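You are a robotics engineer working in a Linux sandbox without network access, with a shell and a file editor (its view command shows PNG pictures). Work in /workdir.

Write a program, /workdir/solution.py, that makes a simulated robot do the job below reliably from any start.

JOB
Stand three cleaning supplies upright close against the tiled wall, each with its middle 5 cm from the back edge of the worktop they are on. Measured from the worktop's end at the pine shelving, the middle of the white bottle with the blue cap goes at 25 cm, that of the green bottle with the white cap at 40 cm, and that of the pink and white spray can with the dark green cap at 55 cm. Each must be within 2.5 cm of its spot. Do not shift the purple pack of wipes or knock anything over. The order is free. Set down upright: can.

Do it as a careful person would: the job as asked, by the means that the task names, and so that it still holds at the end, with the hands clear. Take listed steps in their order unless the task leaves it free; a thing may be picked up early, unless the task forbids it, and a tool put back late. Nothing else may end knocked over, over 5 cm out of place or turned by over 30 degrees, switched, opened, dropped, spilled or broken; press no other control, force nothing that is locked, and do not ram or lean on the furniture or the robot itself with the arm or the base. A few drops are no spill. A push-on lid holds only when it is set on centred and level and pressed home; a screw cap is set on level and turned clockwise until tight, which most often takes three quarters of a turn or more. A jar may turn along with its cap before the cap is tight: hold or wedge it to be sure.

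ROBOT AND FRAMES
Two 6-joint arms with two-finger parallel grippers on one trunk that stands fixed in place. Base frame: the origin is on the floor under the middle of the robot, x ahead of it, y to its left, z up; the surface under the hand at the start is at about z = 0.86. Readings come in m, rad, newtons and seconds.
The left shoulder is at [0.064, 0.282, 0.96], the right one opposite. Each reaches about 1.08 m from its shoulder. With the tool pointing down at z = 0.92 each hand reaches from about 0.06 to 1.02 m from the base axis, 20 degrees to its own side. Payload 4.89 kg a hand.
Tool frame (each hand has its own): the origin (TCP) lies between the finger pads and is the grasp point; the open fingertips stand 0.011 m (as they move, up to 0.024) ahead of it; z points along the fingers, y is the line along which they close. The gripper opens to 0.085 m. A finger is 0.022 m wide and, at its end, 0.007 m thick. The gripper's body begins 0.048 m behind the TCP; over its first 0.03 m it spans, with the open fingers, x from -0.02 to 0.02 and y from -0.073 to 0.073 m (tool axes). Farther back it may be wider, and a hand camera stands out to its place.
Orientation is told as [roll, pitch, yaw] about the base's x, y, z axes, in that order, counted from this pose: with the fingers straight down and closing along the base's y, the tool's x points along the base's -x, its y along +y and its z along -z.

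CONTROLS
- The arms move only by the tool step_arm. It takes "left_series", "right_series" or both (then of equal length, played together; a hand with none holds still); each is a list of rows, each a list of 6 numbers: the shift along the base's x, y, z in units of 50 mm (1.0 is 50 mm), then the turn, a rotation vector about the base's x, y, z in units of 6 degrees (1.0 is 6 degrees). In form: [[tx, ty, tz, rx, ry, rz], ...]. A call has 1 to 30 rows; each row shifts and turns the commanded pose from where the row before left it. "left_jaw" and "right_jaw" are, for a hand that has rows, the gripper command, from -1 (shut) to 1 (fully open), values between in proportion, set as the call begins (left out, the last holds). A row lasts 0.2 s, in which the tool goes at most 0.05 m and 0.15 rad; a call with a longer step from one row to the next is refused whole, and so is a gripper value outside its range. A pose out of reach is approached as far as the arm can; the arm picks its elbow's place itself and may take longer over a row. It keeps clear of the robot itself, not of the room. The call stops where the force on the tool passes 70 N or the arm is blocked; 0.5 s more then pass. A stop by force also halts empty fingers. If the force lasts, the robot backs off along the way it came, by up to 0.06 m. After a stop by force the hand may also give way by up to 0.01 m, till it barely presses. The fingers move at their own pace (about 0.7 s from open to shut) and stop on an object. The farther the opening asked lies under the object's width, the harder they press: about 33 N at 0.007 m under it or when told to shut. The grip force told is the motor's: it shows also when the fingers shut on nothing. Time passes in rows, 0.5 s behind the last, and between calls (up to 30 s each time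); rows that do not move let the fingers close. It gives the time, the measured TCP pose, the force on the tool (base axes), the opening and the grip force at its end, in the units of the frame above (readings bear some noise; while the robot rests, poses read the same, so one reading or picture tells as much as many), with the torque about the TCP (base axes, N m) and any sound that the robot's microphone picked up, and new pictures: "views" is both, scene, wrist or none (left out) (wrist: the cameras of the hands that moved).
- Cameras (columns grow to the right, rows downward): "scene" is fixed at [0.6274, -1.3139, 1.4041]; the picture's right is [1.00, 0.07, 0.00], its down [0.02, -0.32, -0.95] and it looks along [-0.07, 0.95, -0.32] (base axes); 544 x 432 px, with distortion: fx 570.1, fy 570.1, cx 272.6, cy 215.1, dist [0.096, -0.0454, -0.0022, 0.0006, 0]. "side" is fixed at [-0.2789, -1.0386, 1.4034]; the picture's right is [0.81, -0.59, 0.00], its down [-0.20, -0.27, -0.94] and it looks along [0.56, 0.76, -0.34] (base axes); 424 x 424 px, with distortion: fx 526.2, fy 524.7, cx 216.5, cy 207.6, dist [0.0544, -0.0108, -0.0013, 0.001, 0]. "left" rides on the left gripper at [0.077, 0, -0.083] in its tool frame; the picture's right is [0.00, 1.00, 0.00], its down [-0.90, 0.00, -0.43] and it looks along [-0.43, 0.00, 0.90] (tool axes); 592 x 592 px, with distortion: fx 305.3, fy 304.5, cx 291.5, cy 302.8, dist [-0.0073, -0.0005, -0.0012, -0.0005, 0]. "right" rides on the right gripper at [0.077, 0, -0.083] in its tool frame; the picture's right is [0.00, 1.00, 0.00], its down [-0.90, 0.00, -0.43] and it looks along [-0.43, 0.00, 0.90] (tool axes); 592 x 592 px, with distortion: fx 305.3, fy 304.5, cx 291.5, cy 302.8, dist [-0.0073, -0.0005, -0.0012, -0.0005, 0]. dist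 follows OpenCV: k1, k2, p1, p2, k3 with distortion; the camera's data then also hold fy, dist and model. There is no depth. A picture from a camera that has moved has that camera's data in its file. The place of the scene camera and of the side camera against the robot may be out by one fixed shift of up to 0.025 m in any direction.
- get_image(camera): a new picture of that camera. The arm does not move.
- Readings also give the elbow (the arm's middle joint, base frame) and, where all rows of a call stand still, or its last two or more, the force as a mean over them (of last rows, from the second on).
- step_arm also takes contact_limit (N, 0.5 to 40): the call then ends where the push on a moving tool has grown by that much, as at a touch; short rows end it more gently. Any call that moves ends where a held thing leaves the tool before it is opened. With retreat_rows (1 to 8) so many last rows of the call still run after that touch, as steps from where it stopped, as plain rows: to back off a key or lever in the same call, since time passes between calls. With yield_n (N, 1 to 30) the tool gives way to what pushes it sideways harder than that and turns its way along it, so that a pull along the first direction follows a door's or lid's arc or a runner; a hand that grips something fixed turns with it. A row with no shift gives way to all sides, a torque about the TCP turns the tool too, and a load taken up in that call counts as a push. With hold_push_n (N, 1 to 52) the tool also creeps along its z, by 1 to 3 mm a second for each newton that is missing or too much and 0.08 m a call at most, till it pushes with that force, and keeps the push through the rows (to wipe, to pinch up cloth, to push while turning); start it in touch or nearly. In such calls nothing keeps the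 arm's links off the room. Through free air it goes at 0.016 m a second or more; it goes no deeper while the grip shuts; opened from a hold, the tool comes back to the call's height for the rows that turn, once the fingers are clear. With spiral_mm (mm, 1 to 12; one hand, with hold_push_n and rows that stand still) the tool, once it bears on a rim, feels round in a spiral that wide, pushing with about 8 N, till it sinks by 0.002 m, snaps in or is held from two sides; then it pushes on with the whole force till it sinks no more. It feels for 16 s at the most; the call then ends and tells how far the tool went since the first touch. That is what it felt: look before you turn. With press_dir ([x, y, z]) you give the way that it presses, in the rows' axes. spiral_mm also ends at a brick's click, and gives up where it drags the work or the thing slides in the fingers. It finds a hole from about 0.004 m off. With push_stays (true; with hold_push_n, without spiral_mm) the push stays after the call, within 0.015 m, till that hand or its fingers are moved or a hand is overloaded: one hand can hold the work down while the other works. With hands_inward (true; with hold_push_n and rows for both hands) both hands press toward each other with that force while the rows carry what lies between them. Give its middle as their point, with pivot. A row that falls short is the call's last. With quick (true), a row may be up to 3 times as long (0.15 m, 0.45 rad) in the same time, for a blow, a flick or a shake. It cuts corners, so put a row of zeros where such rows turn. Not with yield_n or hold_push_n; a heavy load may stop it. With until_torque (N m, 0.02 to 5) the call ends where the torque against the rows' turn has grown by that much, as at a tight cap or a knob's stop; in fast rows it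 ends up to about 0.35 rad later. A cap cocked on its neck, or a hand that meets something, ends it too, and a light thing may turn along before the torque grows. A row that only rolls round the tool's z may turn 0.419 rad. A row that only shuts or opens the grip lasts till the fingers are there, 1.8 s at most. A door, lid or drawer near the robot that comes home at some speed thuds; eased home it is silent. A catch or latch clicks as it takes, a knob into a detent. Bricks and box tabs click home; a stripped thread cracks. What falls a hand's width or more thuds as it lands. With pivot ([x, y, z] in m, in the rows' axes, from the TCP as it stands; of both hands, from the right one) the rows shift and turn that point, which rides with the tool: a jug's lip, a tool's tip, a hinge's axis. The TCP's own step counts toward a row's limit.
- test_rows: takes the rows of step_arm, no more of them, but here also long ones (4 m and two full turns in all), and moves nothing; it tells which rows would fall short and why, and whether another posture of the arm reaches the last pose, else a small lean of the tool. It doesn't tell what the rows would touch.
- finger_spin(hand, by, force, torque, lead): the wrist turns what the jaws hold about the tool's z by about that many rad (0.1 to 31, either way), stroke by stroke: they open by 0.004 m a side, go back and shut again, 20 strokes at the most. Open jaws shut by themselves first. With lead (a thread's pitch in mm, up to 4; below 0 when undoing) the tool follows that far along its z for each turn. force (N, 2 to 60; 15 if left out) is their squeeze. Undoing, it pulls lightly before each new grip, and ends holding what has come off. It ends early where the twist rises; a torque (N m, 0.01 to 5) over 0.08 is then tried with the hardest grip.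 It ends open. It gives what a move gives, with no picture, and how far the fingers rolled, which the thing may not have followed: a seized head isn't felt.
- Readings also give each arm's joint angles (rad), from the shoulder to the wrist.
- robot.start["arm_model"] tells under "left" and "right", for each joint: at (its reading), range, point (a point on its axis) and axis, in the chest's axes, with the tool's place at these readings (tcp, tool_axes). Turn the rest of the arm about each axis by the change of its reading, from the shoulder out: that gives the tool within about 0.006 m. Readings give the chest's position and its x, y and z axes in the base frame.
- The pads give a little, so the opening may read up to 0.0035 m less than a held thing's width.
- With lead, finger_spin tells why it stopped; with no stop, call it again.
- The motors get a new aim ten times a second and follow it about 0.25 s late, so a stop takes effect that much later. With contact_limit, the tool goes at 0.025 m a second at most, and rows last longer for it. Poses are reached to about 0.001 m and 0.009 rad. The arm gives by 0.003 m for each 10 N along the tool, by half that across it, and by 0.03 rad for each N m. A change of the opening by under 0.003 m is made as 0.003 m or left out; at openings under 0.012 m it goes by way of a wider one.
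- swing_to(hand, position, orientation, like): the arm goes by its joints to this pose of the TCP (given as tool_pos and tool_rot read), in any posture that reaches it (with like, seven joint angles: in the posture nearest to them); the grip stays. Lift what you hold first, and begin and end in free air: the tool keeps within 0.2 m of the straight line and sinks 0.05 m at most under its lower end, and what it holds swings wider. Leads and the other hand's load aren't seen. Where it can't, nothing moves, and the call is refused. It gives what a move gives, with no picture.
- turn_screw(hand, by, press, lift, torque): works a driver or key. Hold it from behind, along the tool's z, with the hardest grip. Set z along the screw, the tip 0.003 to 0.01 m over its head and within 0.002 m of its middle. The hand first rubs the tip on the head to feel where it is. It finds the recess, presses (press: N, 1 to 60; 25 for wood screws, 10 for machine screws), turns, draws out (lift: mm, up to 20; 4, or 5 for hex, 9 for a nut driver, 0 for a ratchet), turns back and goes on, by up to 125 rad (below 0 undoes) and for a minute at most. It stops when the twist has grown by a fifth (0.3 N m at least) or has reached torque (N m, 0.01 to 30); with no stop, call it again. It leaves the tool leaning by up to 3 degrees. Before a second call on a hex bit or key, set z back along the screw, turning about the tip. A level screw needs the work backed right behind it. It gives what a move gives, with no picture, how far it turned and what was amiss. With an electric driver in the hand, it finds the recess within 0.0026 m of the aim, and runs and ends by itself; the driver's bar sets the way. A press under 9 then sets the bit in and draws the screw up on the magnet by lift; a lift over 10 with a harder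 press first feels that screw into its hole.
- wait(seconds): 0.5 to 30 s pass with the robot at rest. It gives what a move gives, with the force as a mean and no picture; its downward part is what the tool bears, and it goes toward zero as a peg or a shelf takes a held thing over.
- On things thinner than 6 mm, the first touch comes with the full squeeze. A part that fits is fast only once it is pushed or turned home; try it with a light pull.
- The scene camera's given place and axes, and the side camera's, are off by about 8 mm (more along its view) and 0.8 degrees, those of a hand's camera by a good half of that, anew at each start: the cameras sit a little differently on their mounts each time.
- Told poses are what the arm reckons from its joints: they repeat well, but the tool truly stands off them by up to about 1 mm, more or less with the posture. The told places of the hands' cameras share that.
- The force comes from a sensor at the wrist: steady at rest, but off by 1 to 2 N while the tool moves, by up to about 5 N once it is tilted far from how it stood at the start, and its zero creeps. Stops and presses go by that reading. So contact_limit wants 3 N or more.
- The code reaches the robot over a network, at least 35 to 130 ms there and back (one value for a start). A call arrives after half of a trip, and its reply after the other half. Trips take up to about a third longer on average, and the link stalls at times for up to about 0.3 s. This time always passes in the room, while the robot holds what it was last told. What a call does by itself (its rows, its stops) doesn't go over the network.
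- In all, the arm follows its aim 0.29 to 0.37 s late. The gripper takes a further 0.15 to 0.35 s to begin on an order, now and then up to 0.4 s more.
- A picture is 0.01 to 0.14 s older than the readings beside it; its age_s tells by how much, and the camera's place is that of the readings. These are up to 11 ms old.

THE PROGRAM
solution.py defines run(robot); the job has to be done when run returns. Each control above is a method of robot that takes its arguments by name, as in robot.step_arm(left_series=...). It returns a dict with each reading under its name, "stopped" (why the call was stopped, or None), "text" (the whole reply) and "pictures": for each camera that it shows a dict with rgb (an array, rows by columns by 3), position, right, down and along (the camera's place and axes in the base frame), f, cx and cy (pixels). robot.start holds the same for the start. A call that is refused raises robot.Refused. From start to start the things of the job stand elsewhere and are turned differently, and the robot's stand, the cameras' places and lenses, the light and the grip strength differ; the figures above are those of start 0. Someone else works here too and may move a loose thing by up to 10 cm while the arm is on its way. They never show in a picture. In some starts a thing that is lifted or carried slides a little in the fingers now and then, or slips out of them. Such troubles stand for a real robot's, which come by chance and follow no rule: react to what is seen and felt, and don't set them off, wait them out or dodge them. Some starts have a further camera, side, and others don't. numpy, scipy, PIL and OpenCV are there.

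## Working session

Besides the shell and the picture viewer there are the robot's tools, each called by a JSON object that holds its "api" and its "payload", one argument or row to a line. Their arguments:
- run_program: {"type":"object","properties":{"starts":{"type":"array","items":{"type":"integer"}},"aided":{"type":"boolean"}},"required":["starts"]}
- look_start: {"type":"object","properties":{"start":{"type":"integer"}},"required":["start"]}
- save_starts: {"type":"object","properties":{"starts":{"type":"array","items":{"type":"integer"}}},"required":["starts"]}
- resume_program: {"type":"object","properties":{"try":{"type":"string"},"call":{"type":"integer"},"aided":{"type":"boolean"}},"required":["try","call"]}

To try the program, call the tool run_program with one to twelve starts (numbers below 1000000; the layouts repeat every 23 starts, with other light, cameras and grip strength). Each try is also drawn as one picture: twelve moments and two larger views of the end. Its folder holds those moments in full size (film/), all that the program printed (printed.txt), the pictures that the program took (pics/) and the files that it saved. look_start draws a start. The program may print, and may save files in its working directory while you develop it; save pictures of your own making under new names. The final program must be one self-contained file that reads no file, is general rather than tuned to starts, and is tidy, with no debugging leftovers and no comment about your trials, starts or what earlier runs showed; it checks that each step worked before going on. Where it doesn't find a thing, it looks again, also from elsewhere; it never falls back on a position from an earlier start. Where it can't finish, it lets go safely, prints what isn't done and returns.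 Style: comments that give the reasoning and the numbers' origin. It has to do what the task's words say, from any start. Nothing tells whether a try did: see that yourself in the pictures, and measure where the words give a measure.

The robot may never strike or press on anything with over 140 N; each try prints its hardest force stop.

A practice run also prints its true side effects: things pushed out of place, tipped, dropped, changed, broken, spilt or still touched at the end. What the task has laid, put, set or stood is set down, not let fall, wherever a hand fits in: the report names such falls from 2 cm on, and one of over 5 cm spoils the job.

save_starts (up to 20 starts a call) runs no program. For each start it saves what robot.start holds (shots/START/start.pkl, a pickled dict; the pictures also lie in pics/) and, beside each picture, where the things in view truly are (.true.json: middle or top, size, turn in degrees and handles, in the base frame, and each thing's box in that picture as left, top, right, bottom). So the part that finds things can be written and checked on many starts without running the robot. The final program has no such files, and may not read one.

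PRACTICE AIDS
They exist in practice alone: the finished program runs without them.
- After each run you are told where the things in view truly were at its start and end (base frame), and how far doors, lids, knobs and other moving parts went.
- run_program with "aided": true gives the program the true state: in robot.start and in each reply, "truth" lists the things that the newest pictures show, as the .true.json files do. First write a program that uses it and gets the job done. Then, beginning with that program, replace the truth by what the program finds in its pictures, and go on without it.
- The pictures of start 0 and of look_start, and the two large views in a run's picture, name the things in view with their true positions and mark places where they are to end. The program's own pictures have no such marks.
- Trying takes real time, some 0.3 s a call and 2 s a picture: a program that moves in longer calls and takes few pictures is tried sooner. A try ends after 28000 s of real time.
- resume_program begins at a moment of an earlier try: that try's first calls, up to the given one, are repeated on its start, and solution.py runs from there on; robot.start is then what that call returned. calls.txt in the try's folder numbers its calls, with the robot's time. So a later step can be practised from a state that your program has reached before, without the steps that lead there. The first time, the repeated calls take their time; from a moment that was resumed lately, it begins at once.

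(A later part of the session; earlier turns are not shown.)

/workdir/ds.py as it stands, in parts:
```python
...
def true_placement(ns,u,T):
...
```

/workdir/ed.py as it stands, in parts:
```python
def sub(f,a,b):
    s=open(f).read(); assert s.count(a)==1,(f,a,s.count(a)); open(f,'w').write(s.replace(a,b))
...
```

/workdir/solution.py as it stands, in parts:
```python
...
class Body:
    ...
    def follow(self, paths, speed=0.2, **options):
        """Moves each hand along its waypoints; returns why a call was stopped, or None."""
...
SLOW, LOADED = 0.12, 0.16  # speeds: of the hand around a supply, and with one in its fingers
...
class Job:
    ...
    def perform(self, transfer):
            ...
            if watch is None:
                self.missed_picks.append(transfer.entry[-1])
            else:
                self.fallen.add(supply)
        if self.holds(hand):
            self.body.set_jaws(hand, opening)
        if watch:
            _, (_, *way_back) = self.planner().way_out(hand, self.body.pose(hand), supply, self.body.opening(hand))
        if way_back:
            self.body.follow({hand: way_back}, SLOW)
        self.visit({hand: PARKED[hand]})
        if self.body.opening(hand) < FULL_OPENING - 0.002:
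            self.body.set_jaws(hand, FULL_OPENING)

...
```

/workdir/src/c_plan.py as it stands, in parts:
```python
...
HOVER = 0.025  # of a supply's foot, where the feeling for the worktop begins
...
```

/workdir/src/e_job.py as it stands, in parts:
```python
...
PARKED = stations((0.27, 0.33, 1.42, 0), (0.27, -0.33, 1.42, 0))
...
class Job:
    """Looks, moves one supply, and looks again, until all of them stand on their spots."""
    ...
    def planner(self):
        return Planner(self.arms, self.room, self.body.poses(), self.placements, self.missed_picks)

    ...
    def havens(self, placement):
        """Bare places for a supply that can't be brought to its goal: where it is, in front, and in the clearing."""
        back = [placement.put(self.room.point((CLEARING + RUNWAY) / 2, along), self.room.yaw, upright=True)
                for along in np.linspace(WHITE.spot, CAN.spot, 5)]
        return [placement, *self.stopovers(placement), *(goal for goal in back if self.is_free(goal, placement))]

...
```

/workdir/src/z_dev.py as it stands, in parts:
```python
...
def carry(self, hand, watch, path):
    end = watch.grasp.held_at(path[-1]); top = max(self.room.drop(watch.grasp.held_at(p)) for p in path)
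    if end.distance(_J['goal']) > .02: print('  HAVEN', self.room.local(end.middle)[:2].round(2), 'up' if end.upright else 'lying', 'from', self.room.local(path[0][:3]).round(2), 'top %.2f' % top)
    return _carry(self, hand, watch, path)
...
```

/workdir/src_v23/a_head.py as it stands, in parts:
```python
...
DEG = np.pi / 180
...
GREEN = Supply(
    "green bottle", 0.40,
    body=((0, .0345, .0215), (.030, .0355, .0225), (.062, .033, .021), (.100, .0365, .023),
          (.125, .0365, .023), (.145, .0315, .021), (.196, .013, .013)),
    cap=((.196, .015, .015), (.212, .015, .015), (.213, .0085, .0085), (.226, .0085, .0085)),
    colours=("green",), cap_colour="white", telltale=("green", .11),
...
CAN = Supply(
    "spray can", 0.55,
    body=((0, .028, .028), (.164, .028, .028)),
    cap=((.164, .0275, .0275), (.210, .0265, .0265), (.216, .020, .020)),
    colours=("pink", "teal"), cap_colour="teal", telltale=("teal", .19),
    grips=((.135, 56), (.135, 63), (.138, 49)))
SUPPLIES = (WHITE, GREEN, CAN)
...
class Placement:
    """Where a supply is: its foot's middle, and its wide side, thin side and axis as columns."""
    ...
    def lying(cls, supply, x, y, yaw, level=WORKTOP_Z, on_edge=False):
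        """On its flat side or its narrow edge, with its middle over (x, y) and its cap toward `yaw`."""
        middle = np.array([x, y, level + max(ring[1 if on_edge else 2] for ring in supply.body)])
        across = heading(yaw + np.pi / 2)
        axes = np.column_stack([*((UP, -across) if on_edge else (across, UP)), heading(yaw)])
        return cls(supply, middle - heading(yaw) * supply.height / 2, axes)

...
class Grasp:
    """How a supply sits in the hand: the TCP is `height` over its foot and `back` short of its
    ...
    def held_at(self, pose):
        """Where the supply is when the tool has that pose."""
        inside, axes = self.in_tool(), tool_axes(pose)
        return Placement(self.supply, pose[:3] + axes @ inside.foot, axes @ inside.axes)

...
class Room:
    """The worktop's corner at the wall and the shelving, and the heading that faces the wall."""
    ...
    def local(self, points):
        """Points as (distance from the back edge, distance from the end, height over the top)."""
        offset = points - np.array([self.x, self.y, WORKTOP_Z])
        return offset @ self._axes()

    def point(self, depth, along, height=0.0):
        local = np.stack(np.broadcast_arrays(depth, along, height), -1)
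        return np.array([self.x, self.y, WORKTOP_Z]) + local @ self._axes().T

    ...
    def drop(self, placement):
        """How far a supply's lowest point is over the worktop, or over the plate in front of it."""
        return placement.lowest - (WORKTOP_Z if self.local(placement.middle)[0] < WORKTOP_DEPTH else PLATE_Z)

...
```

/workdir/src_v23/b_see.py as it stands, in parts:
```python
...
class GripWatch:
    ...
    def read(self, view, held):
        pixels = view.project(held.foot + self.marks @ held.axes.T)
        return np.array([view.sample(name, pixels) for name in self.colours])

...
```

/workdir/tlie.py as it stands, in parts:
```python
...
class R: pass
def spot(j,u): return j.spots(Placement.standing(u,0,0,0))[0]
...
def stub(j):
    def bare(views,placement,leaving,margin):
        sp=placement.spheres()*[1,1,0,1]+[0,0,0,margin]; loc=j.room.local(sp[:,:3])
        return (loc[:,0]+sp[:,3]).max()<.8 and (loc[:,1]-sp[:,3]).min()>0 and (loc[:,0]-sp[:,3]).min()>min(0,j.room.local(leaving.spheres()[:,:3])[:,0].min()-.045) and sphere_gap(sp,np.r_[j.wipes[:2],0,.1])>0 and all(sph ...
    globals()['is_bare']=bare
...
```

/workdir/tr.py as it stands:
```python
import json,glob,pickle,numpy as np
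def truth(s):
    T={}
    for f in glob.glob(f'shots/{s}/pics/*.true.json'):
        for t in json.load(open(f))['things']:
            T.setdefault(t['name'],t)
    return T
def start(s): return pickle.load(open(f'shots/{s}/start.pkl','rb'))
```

```bash
cd /workdir && grep -n -B8 -A8 "t=348" runs/043_start2321/log.txt | cut -c1-230
cat > /tmp/h.py <<'E'
import sys; sys.argv=['x','k']
exec(open('tlie.py').read())
def setup(s):
    T=truth(s); w=T['kitchen unit worktop']['top']; r=R(); r.start=start(s)
    j=Job(r); j.room=Room(w[0]+.4,w[1]+.65,0); j.placements={u:true_placement(globals(),u,T) for u in SUPPLIES}
    j.body.poses=lambda:dict(PARKED); j.wipes=np.array(T['pack of floor wipes']['centre']); stub(j); return j
def show(j,hand,grasp,pose,goals,origin,gripped=None):
    held=grasp.held_at(pose); pl=j.planner(); t0=time.time()
    may=grasp.firm or j.room.drop(held)>2*HOVER
    for place in goals+sorted(j.havens(origin),key=held.distance):
        way=pl.carry(hand,grasp,pose,place,may)
        if way:
            print('  may_lift',may,'->',j.room.local(place.middle)[:2].round(2),'up' if place.upright else 'lying','top %.3f'%max(j.room.drop(grasp.held_at(p)) for p in way[1]),'%.1fs'%(time.time()-t0)); return
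    print('  may_lift',may,'-> put down where it is, drop %.3f'%j.room.drop(held),'%.1fs'%(time.time()-t0))
print('can slid on the runway, spot given up')
j=setup(6); origin=j.placements.pop(CAN); j.placements[GREEN]=spot(j,GREEN)
show(j,'right',Grasp(CAN,.187,.009,56*DEG),np.r_[j.room.point(.19,.55,.215),56*DEG,-30*DEG],[],origin)
print('can slid over the clutter / in front, spot given up')
for d in (.33,.42,.55): show(j,'right',Grasp(CAN,.16,.009,56*DEG),np.r_[j.room.point(d,.55,.29),56*DEG,-20*DEG],[],origin)
print('green swung in a weak grip while low')
j=setup(11); j.placements.pop(GREEN); origin=Placement.lying(GREEN,*j.room.point(.20,.50)[:2],-51*DEG)
for t in (102,90,80,65):
    show(j,'left',Grasp(GREEN,.105,.02,t*DEG,True),np.r_[j.room.point(.20,.50,.055),11*DEG,-51*DEG],[],origin)
E
python3 /tmp/h.py
```

```text
193-  step l t=338.0 [0.282, -0.326, 0.964, 0.871, -2.811] w 0.0853 F [0.6, -1.7, -0.2] {'contact_limit': 6} 
194-  step l t=340.5 [0.282, -0.326, 0.964, 0.871, -2.812] w 0.0527 F [0.6, -1.5, -0.2] {'left_jaw': -1.0} 
195-  picture 56 left
196-  step l t=342.2 [0.282, -0.326, 0.989, 0.874, -2.811] w 0.0527 F [1.4, -1.3, -4.4] {} 
197-  picture 57 left
198-  watch False 0.105 0.01 50
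199-  step l t=345.3 [0.283, -0.326, 1.101, 0.869, -2.812] w 0.0 F [1.3, -1.7, -0.8] {} stopped in row 7 (left hand): the held thing left the tool; the commanded pose is now the measured one
200-  step l t=347.3 [0.283, -0.326, 1.101, 0.869, -2.812] w 0.0 F [1.5, -1.6, -0.5] {'left_jaw': -1.0} 
201:  step l t=348.3 [0.283, -0.326, 1.117, 0.867, -2.812] w 0.0 F [1.7, -1.5, -0.6] {} stopped in row 3 (left hand): the held thing left the tool; the commanded pose is now the measured one
202-  step l t=355.0 [0.269, 0.33, 1.42, 0.003, 0.002] w 0.0 F [-0.3, -0.3, -0.2] {} 
203-  step l t=357.8 [0.269, 0.33, 1.42, 0.003, 0.002] w 0.0853 F [-0.5, -0.2, -0.1] {'left_jaw': 1.0} 
204-  step l t=361.3 [0.572, 0.115, 1.26, 0.379, 0.003] w 0.0853 F [-1.3, 0.9, 1.3] {} 
205-  step r t=364.4 [0.57, -0.275, 1.26, 0.384, -0.004] w 0.0853 F [-0.3, -0.6, 0.0] {} 
206-  picture 58 left
207-  picture 59 right
208-  step l t=367.5 [0.36, 0.2, 1.37, 0.003, -0.0] w 0.0853 F [0.1, -0.6, 0.2] {} 
209-  step r t=370.0 [0.36, -0.249, 1.37, 0.006, 0.002] w 0.0853 F [-0.3, 0.0, -0.2] {} 
can slid on the runway, spot given up
  may_lift True -> [0.23 0.55] up top 0.028 0.0s
can slid over the clutter / in front, spot given up
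  may_lift True -> [0.23 0.55] up top 0.130 0.0s
  may_lift True -> [0.57 0.59] up top 0.130 0.0s
  may_lift True -> [0.57 0.59] up top 0.130 0.0s
green swung in a weak grip while low
  may_lift False -> [0.2 0.5] lying top 0.025 0.0s
  may_lift False -> put down where it is, drop -0.006 0.0s
  may_lift False -> put down where it is, drop -0.021 0.0s
  may_lift False -> put down where it is, drop -0.040 0.0s
```

```bash
cd /workdir && cat > /tmp/e.py <<'E'
from ed import *
sub(J,'''        if way_back:
            self.body.follow({hand: way_back}, SLOW)
''','''        # The robot may stop a second time for a load that is already lost.
        if way_back and "left the tool" in str(self.body.follow({hand: way_back}, SLOW)):
            self.body.follow({hand: way_back}, SLOW)
''')
E
PYTHONPATH=. python3 /tmp/e.py && sh build.sh && awk 'length>120' solution.py; python3 -m pyflakes solution.py 2>&1 | head; cat src/b_see.py
```

```text
1668 solution.py
python3.13: No module named pyflakes


# ---------------------------------------------------------------------------------------------
# Seeing
# ---------------------------------------------------------------------------------------------

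# The worktop's colour under neutral light. It fills much of every picture, so scaling a picture
# to it takes out the camera's brightness and colour cast.
WOOD_RGB = np.array([0.53, 0.455, 0.353], np.float32)
# (hue, its half range in degrees, least saturation), from the histograms of such pictures
HUES = {"green": (117, 20, 0.22), "teal": (183, 14, 0.25), "blue": (223, 10, 0.30),
        "pink": (346, 22, 0.16), "wood": (35, 14, 0.17)}
WHITE_WEIGHT = 0.65  # less than a colour's, so that a coloured part stands out against the tiles
TCP_IN_CAMERA = np.array([0, 0.034, 0.108])  # from the camera's told place on the gripper
FINGERS_ROW, PALM_ROW = 0.56, 0.86  # they show only below these shares of a picture's height
# The corners of an open finger's black pad in the tool's frame: 22 mm wide, with a rounded end.
PAD = np.array([(side * x, FULL_OPENING / 2 + y, z) for side in (-1, 1) for y in (0, 0.0017)
                for x, z in ((0.011, -0.026), (0.011, 0.006), (0.0095, 0.0095), (0.006, 0.011))])


def ramp(value, zero, one):
    return np.clip((value - zero) / (one - zero), 0, 1)


def colour_maps(picture, opening):
    """How much each pixel is of each colour and of each supply's colours; NaN where the black
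    gripper hides the room. "dark" alone covers the gripper too."""
    rgb = cv2.GaussianBlur(np.asarray(picture["rgb"], np.float32), (0, 0), 0.7) + 1
    red, green, blue = np.moveaxis(rgb, -1, 0)
    wooden = (red > 50) & (abs(green / red - 0.87) < 0.11) & (abs(blue / red - 0.63) < 0.18)
    rgb *= WOOD_RGB / np.median(rgb[wooden], axis=0) if wooden.mean() > 0.01 else 1 / 255
    hue, saturation, value = np.moveaxis(cv2.cvtColor(rgb, cv2.COLOR_RGB2HSV), -1, 0)
    maps = {"white": ramp(saturation, 0.24, 0.12) * ramp(value, 0.22, 0.32), "light": np.log(value)}
    for name, (middle, half, least) in HUES.items():
        maps[name] = (ramp(abs((hue - middle + 180) % 360 - 180), half + 10, half)
                      * ramp(saturation, least - 0.06, least + 0.06) * ramp(value, 0.08, 0.13))
    for supply in SUPPLIES:
        maps[supply] = np.minimum(sum(map(maps.get, supply.colours)) + WHITE_WEIGHT * maps["white"], 1)
    black = ((value < 0.25) & (saturation < np.maximum(0.3, 0.04 / value))).astype(np.uint8)
    black[:int(FINGERS_ROW * len(black))] = 0
    # What is black between the fingers, which are up to 0.13 m away, belongs to the room.
    between = abs(np.arange(black.shape[1]) - picture["cx"]) < (opening / 2 - 0.005) / 0.13 * picture["f"]
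    black[:int(PALM_ROW * len(black)), between] = 0
    hidden = cv2.dilate(cv2.morphologyEx(black, cv2.MORPH_OPEN, np.ones((9, 9))), np.ones((15, 15)))
    for image in maps.values():
        image[hidden > 0] = np.nan
    return maps | {"dark": ramp(value, 0.45, 0.15)}


@dataclass(frozen=True, eq=False)
class View:
    """A hand camera's picture, with the camera's place, its axes as columns, and its lens."""
    maps: dict
    position: np.ndarray
    axes: np.ndarray
    focal: np.ndarray
    centre: np.ndarray
    distortion: np.ndarray

    @classmethod
    def of(cls, picture, opening):
        return cls(colour_maps(picture, opening), np.array(picture["position"]),
                   np.column_stack([picture[key] for key in ("right", "down", "along")]),
                   np.array([picture["f"], picture.get("fy", picture["f"])]),
                   np.array([picture["cx"], picture["cy"]]), np.array(picture.get("dist", np.zeros(5))))

    def remounted(self, shift, turn):
        """The same picture from a camera that sits off its told place, in its own axes. The turn is
        about the TCP, so that it hardly moves the fingers in the picture."""
        axes = self.axes @ Rotation.from_rotvec(turn).as_matrix()
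        position = self.position + self.axes @ shift + (self.axes - axes) @ TCP_IN_CAMERA
        return replace(self, position=position, axes=axes)

    def project(self, points):
        local = (points - self.position) @ self.axes
        flat = np.clip(local[..., :2] / np.maximum(local[..., 2:], 1e-3), -3, 3)
        k1, k2, p1, p2, _ = self.distortion
        square = np.minimum((flat ** 2).sum(-1, keepdims=True), 2.5)  # the lens model ends with the picture
        bent = flat * (1 + k1 * square + k2 * square ** 2 + 2 * flat @ [[p2], [p1]]) + square * [p2, p1]
        return (bent * self.focal + self.centre).astype(np.float32)

    def cast(self, pixel, z):
        """Where a pixel's ray meets the level z, but for the slight distortion."""
        ray = self.axes @ np.r_[(pixel - self.centre) / self.focal, 1]
        return self.position + ray * (z - self.position[2]) / min(ray[2], -1e-3)

    def sample(self, name, pixels):
        """A map's values at a grid of pixels, NaN outside the picture."""
        return cv2.remap(self.maps[name], pixels.astype(np.float32), None, cv2.INTER_LINEAR,
                         borderValue=np.nan)

    def outline(self, corners, count=48):
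        """Pixels evenly round the picture of a convex solid, and the outward normals there."""
        hull = cv2.convexHull(self.project(corners))[:, 0]
        edges = np.roll(hull, -1, axis=0) - hull
        lengths = np.hypot(*edges.T) + 1e-6
        ends = np.cumsum(lengths)
        stations = (np.arange(count) + 0.5) / count * ends[-1]
        edge = np.searchsorted(ends, stations)
        ways = edges[edge] / lengths[edge, None]
        return hull[edge] + ways * (stations - ends[edge] + lengths[edge])[:, None], ways[:, ::-1] * [1, -1]

    def contrast(self, name, corners, reach):
        """By how much a map is higher inside a solid's outline than outside, looking `reach` to
        both sides. Hidden parts count as no contrast."""
        points, normals = self.outline(corners)
        width = max(reach * self.focal[0] / np.linalg.norm(corners.mean(axis=0) - self.position), 2)
        offsets = np.array([-1, -0.6, -0.25, 0.25, 0.6, 1]) * width
        values = self.sample(name, points[:, None] + offsets[:, None] * normals[:, None])
        return np.nansum(values @ np.repeat([1 / 3, -1 / 3], 3)) / len(points)

    def filling(self, name, corners):
        """The shares of a solid's picture that are of a map's colour and that are in sight."""
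        points, _ = self.outline(corners)
        middle = points.mean(axis=0)
        values = self.sample(name, middle + np.array([[0.3], [0.6], [0.8]]) * (points - middle)[:, None])
        return np.mean(values > WHITE_WEIGHT / 2), np.isfinite(values).mean()


def fit(score, start, units, reaches):
    """The numbers near `start` that make score(numbers, reach) greatest, from coarse to fine.
    `units` are steps in the numbers that each move an outline by about 0.01 m."""
    numbers, units = np.array(start, float), np.array(units)
    for reach in reaches:
        simplex = numbers / units + np.vstack([0 * units, np.eye(len(units))]) * reach / 0.01
        options = {"initial_simplex": simplex, "xatol": 10 * reach, "fatol": 1, "maxfev": 60 * len(units)}
        numbers = units * minimize(lambda x: -score(x * units, reach), simplex[0],
                                   method="Nelder-Mead", options=options).x
    return numbers


def grain(view, reach):
    """The wood's pattern, at the scale `reach`, on a 3 mm grid of the worktop within the arms' reach."""
    grid = np.stack(np.meshgrid(np.arange(0.25, 1, 0.003), np.arange(-0.6, 0.5, 0.003), [WORKTOP_Z]), -1)
    pixels = view.project(grid[:, :, 0])
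    wood = cv2.erode((view.sample("wood", pixels) > 0.5).astype(np.float32), np.ones((3, 3)))
    light = np.nan_to_num(view.sample("light", pixels)) * wood
    fine, coarse = (cv2.GaussianBlur(light, (0, 0), cells) / (cv2.GaussianBlur(wood, (0, 0), cells) + 1e-6)
                    for cells in np.array([0.5, 2]) * reach / 0.003)
    return np.clip((fine - coarse) * wood, -0.05, 0.05)  # the edges of shadows count no more than grain


def find_mount(views, tools):
    """How a camera sits off its told place, as (shift, turn). The shift puts the open fingers' pads
    where the pictures show them; the turn makes the worktop's grain agree between the pictures.
    `tools` are the TCP and the tool's axes at each picture."""
    def pads(shift, reach):
        return sum(view.remounted(shift, turn).contrast("dark", tcp + PAD * (1, side, 1) @ axes.T, reach)
                   for view, (tcp, axes) in zip(views, tools) for side in (-1, 1))

    def grains(turn, reach):
        pairs = itertools.combinations([grain(view.remounted(shift, turn), reach) for view in views], 2)
        matches = [(a * b).sum() / np.sqrt((a * a)[b != 0].sum() * (b * b)[a != 0].sum() + 1) for a, b in pairs]
        return np.mean(matches) - 0.01 * np.square(turn / DEG).sum()  # in doubt, it sits as told

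    turn = np.zeros(3)
    play = np.linspace(-0.007, 0.007, 5)  # the mounts are told to be off by 5 mm, more along the view
    shift = max(itertools.product(play, play, 2 * play), key=lambda shift: pads(shift, 0.004))
    shift = fit(pads, shift, [0.01, 0.01, 0.025], (0.003, 0.0015, 0.0008))
    if len(views) > 1:
        turn = fit(grains, turn, [DEG, DEG, 2 * DEG], (0.005, 0.003))
        shift = fit(pads, shift, [0.01, 0.01, 0.025], (0.0008,))
    return shift, turn


def parts(placement):
    """For the body and the cap: the name of its map, its corners, and its share of the outline."""
    supply = placement.supply
    return [(supply, placement.surface(supply.body), 0.65),
            (supply.cap_colour, placement.surface(supply.cap), 0.35)]


def agreement(views, placement, reach):
    return sum(share * view.contrast(name, corners, reach)
               for name, corners, share in parts(placement) for view in views)


def likeness(views, placement):
    """From 0 to 1: how well the pictures bear out that the supply is there, where it is in sight."""
    coloured, in_sight, shares = np.transpose([
        (*np.sum([view.filling(name, corners) for view in views], axis=0), share)
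        for name, corners, share in parts(placement)])
    if in_sight[0] < 0.2:
        return 0.0
    fillings = (coloured + 0.1) / (in_sight + 0.1)  # a cap that is out of sight doesn't count
    return agreement(views, placement, 0.007) / (in_sight @ shares) * np.sqrt(fillings.prod())


def refit(views, placement, freedoms=3, reaches=(0.012, 0.005, 0.002)):
    """The placement, moved to where the pictures show it by the first `freedoms` of: x, y and yaw,
    and, for a supply that has fallen across something, its height and its slope."""
    def build(x, y, turn=0, rise=0, slope=0):
        turned = placement.turned(turn * UP + slope * heading(placement.yaw - np.pi / 2), placement.middle)
        return replace(turned, foot=turned.foot + (x, y, rise))

    units = [0.01, 0.01, (30 if placement.upright else 8) * DEG, 0.01, 8 * DEG]
    units = units[:2 if placement.upright and placement.supply.is_round else freedoms]
    return build(*fit(lambda numbers, reach: agreement(views, build(*numbers), reach),
                      np.zeros(len(units)), units, reaches))


def lid_angle(views, bottle):
    """How far the white bottle's lid stands open. In doubt it is shut."""
    def score(angle):
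        corners = bottle.with_lid(angle).surface(LID)
        return np.mean([view.contrast("blue", corners, 0.004) for view in views]) - 0.02 * abs(angle)

    return max(np.arange(-150, 151, 5) * DEG, key=score)


class GripWatch:
    """Follows a supply between the pads, where it can slide and swing. Its foot is mostly out of
    the holding hand's picture, so its labels are matched to how they looked when it was gripped."""

    UNITS = np.array([0.02, 0.015, 8 * DEG, 5 * DEG, 15 * DEG])  # height, back, tilt, sideways lean, spin

    def __init__(self, view, pose, grasp):
        supply = grasp.supply
        heights = np.arange(0.004, supply.height, 0.003)
        rings = np.column_stack([heights, *supply.half_widths(heights)])
        held = grasp.held_at(pose)
        points = held.surface(rings, FINE_CIRCLE).reshape(len(rings), -1, 3)
        outward, to_camera = points - held.at(heights[:, None])[:, None], view.position - points
        facing = (outward * to_camera).sum(axis=-1) > 0
        self.marks = ((points[facing] - held.foot) @ held.axes)[None]
        self.grasp, self.colours = grasp, ("white", *supply.colours)
        self.looks = self.read(view, held)

    def read(self, view, held):
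        pixels = view.project(held.foot + self.marks @ held.axes.T)
        return np.array([view.sample(name, pixels) for name in self.colours])

    def has_slid(self, view, pose):
        """Whether the supply sits differently than at the last look; `grasp` is brought up to date."""
        build = lambda height, back, tilt: replace(self.grasp, height=height, back=back, tilt=tilt)
        before = np.array([self.grasp.height, self.grasp.back, self.grasp.tilt, 0, 0])
        # In doubt it hasn't moved. One that hangs upright may slide, but its weight keeps it so.
        doubts = 0.009 / self.UNITS * ((1, 2, 3, 0.5, 0.5) if self.grasp.held_at(pose).upright else 1)

        def score(numbers, reach):
            held = build(*numbers[:3]).held_at(pose)
            across = np.cross(tool_axes(pose)[:, 1], held.axes[:, 2])
            held = held.turned(numbers[3] * across + numbers[4] * held.axes[:, 2], pose[:3])
            misses = np.square(self.read(view, held) - self.looks).ravel()
            mismatch = np.nanmean(np.r_[misses, [0.7] * (len(misses) // 20)])  # few marks in sight prove nothing
            return 0.3 * agreement([view], held, reach) - mismatch - np.linalg.norm((numbers - before) * doubts)

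        seeds = [before + (slide, 0, swing * DEG, lean * DEG, 0) for slide in np.arange(0, 0.07, 0.008)
                 for swing in range(-24, 25, 8) for lean in (-4, 0, 4)]
        seeds = [before] + sorted(seeds, key=lambda numbers: -score(numbers, 0.006))[:2]
        fitted = [fit(score, seed, self.UNITS, (0.005, 0.002)) for seed in seeds]
        after = max(fitted, key=lambda numbers: score(numbers, 0.003))[:3]
        slid = (abs(after - before[:3]) > (0.007, 0.007, 4 * DEG)).any()  # more than the fit's scatter
        if slid:
            self.grasp = build(*after)
        return slid


def guesses(view, supply, room):
    """For each patch of the supply's telltale colour, the placement that explains it best: standing,
    lying flat and lying on edge. From one place these can look alike."""
    colour, height = supply.telltale
    _, _, stats, centres = cv2.connectedComponentsWithStats((view.maps[colour] > 0.5).astype(np.uint8))
    for patch in np.argsort(-stats[1:, cv2.CC_STAT_AREA])[:8] + 1:
        if stats[patch, cv2.CC_STAT_AREA] < 40:
            break
        standing, flat, on_edge = [], [], []
        for up in height + np.array([-0.03, 0, 0.03]):  # labels hide some of the colour, and shift its middle
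            x, y, _ = view.cast(centres[patch], WORKTOP_Z + up)
            standing += [Placement.standing(supply, x, y, room.yaw + turn * DEG) for turn in (0, 45, 90, 135)]
            for level, yaw in itertools.product((WORKTOP_Z, PLATE_Z), np.arange(0, 360, 15) * DEG):
                x, y, _ = view.cast(centres[patch], level + 0.03) + (supply.height / 2 - up) * heading(yaw)
                flat.append(Placement.lying(supply, x, y, yaw, level))
                on_edge.append(Placement.lying(supply, x, y, yaw, level, on_edge=True))
        for kind in (standing, flat) if supply.is_round else (standing, flat, on_edge):
            yield from sorted(filter(room.bears, kind), key=lambda p: -agreement([view], p, 0.015))[:1]


def find(views, supply, room):
    """The supply's most likely placement and its likeness."""
    rough = [refit([view], guess, reaches=[0.012]) for view in views for guess in guesses(view, supply, room)]
    rough.sort(key=lambda placement: -likeness(views, placement))
    fitted = [refit(views, placement) for placement in rough[:6]]
    for lying in [placement for placement in fitted if not placement.upright]:
        propped = refit(views, lying, freedoms=5)
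        if propped.middle[2] > lying.middle[2] + 0.007:  # less is within the fit's scatter
            fitted.append(propped)
    merit = lambda placement: max(agreement(views, placement, 0.004), 0) * likeness(views, placement)
    best = max(filter(room.bears, fitted), key=merit, default=None)
    return best, likeness(views, best) if best else 0.0


def beside(views, name, line, way, reach):
    """For each view and each point of a line, a map's mean toward `way` and its mean away from it."""
    points = line[:, None] + np.array([[1], [0.6], [0.25], [-0.25], [-0.6], [-1]]) * reach * way
    values = np.array([view.sample(name, view.project(points)) for view in views])
    return values[..., :3].mean(axis=-1), values[..., 3:].mean(axis=-1)


def back_edge(views, room, reach):
    """The length of the room's back edge that shows wood in front of white tiles, over all views."""
    line, way = room.point(0, np.arange(0, 1, 0.02)), -heading(room.yaw)
    wood, white = (np.subtract(*beside(views, name, line, way, reach)) for name in ("wood", "white"))
    return 0.02 * np.nansum(np.minimum(wood, -white))


def end_edge(views, room, reach):
    """The length of the room's end that shows wood beside something darker: a gap, a lower shelf
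    or the floor. The step is capped, so that what counts is its length."""
    line, way = room.point(np.arange(0.25, WORKTOP_DEPTH, 0.01), 0), heading(room.yaw - np.pi / 2)
    step = np.clip(np.subtract(*beside(views, "light", line, way, reach)) / 0.2, -1, 1)
    return 0.01 * np.nansum(step * beside(views, "wood", line, way, 0.03)[0])


def find_room(views):
    """The room whose edges the pictures show, or None. It is sought all over the arms' reach."""
    rooms = [Room(x, 0.5, yaw) for x in np.arange(0.6, 1.3, 0.01) for yaw in np.arange(-15, 16, 2.5) * DEG]
    rough = max(rooms, key=lambda room: back_edge(views, room, 0.02))
    x, yaw = fit(lambda n, reach: back_edge(views, Room(n[0], rough.y, n[1]), reach),
                 [rough.x, rough.yaw], [0.01, DEG], (0.012, 0.006))
    rooms = [Room(*Room(x, rough.y, yaw).point(0, along)[:2], yaw) for along in np.arange(-0.5, 0.5, 0.003)]
    rough = max(rooms, key=lambda room: end_edge(views, room, 0.008))
    both = lambda n, reach: back_edge(views, Room(*n), reach) + end_edge(views, Room(*n), reach)
    room = Room(*fit(both, [rough.x, rough.y, rough.yaw], [0.01, 0.01, DEG], (0.006, 0.004)))
    return room if min(back_edge(views, room, 0.008), end_edge(views, room, 0.008)) > 0.2 else None


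def is_bare(views, placement, leaving, margin):
    """Whether the worktop under a placement, and `margin` around it, shows as wood from somewhere.
    What the supply itself covers where it is `leaving` from is free as well."""
    spheres = placement.spheres()
    rings = (spheres[:, None, :3] + (spheres[:, None, 3:] + more) * CIRCLE for more in np.linspace(-0.01, margin, 3))
    points = np.vstack(list(rings)) * (1, 1, 0) + WORKTOP_Z * UP
    wood = np.nan_to_num([view.sample("wood", view.project(points)) for view in views]).max(axis=0) > 0.5
    covered = cdist(points[..., :2].reshape(-1, 2), leaving.spheres()[:, :2]).min(axis=1) < 0.045
    return (wood.ravel() | covered).all()
```

```bash
cd /workdir && cp -r src src_v24 && cp solution.py solution_v24.py && md5sum solution.py && grep -c "_LOG\|pickle" solution.py; python3 -c "print([(s, s%23) for s in range(690264,690529,24)])"
```

```text
fbb16f45f2975f45db21cf33a6128210  solution.py
0
[(690264, 11), (690288, 12), (690312, 13), (690336, 14), (690360, 15), (690384, 16), (690408, 17), (690432, 18), (690456, 19), (690480, 20), (690504, 21), (690528, 22)]
```

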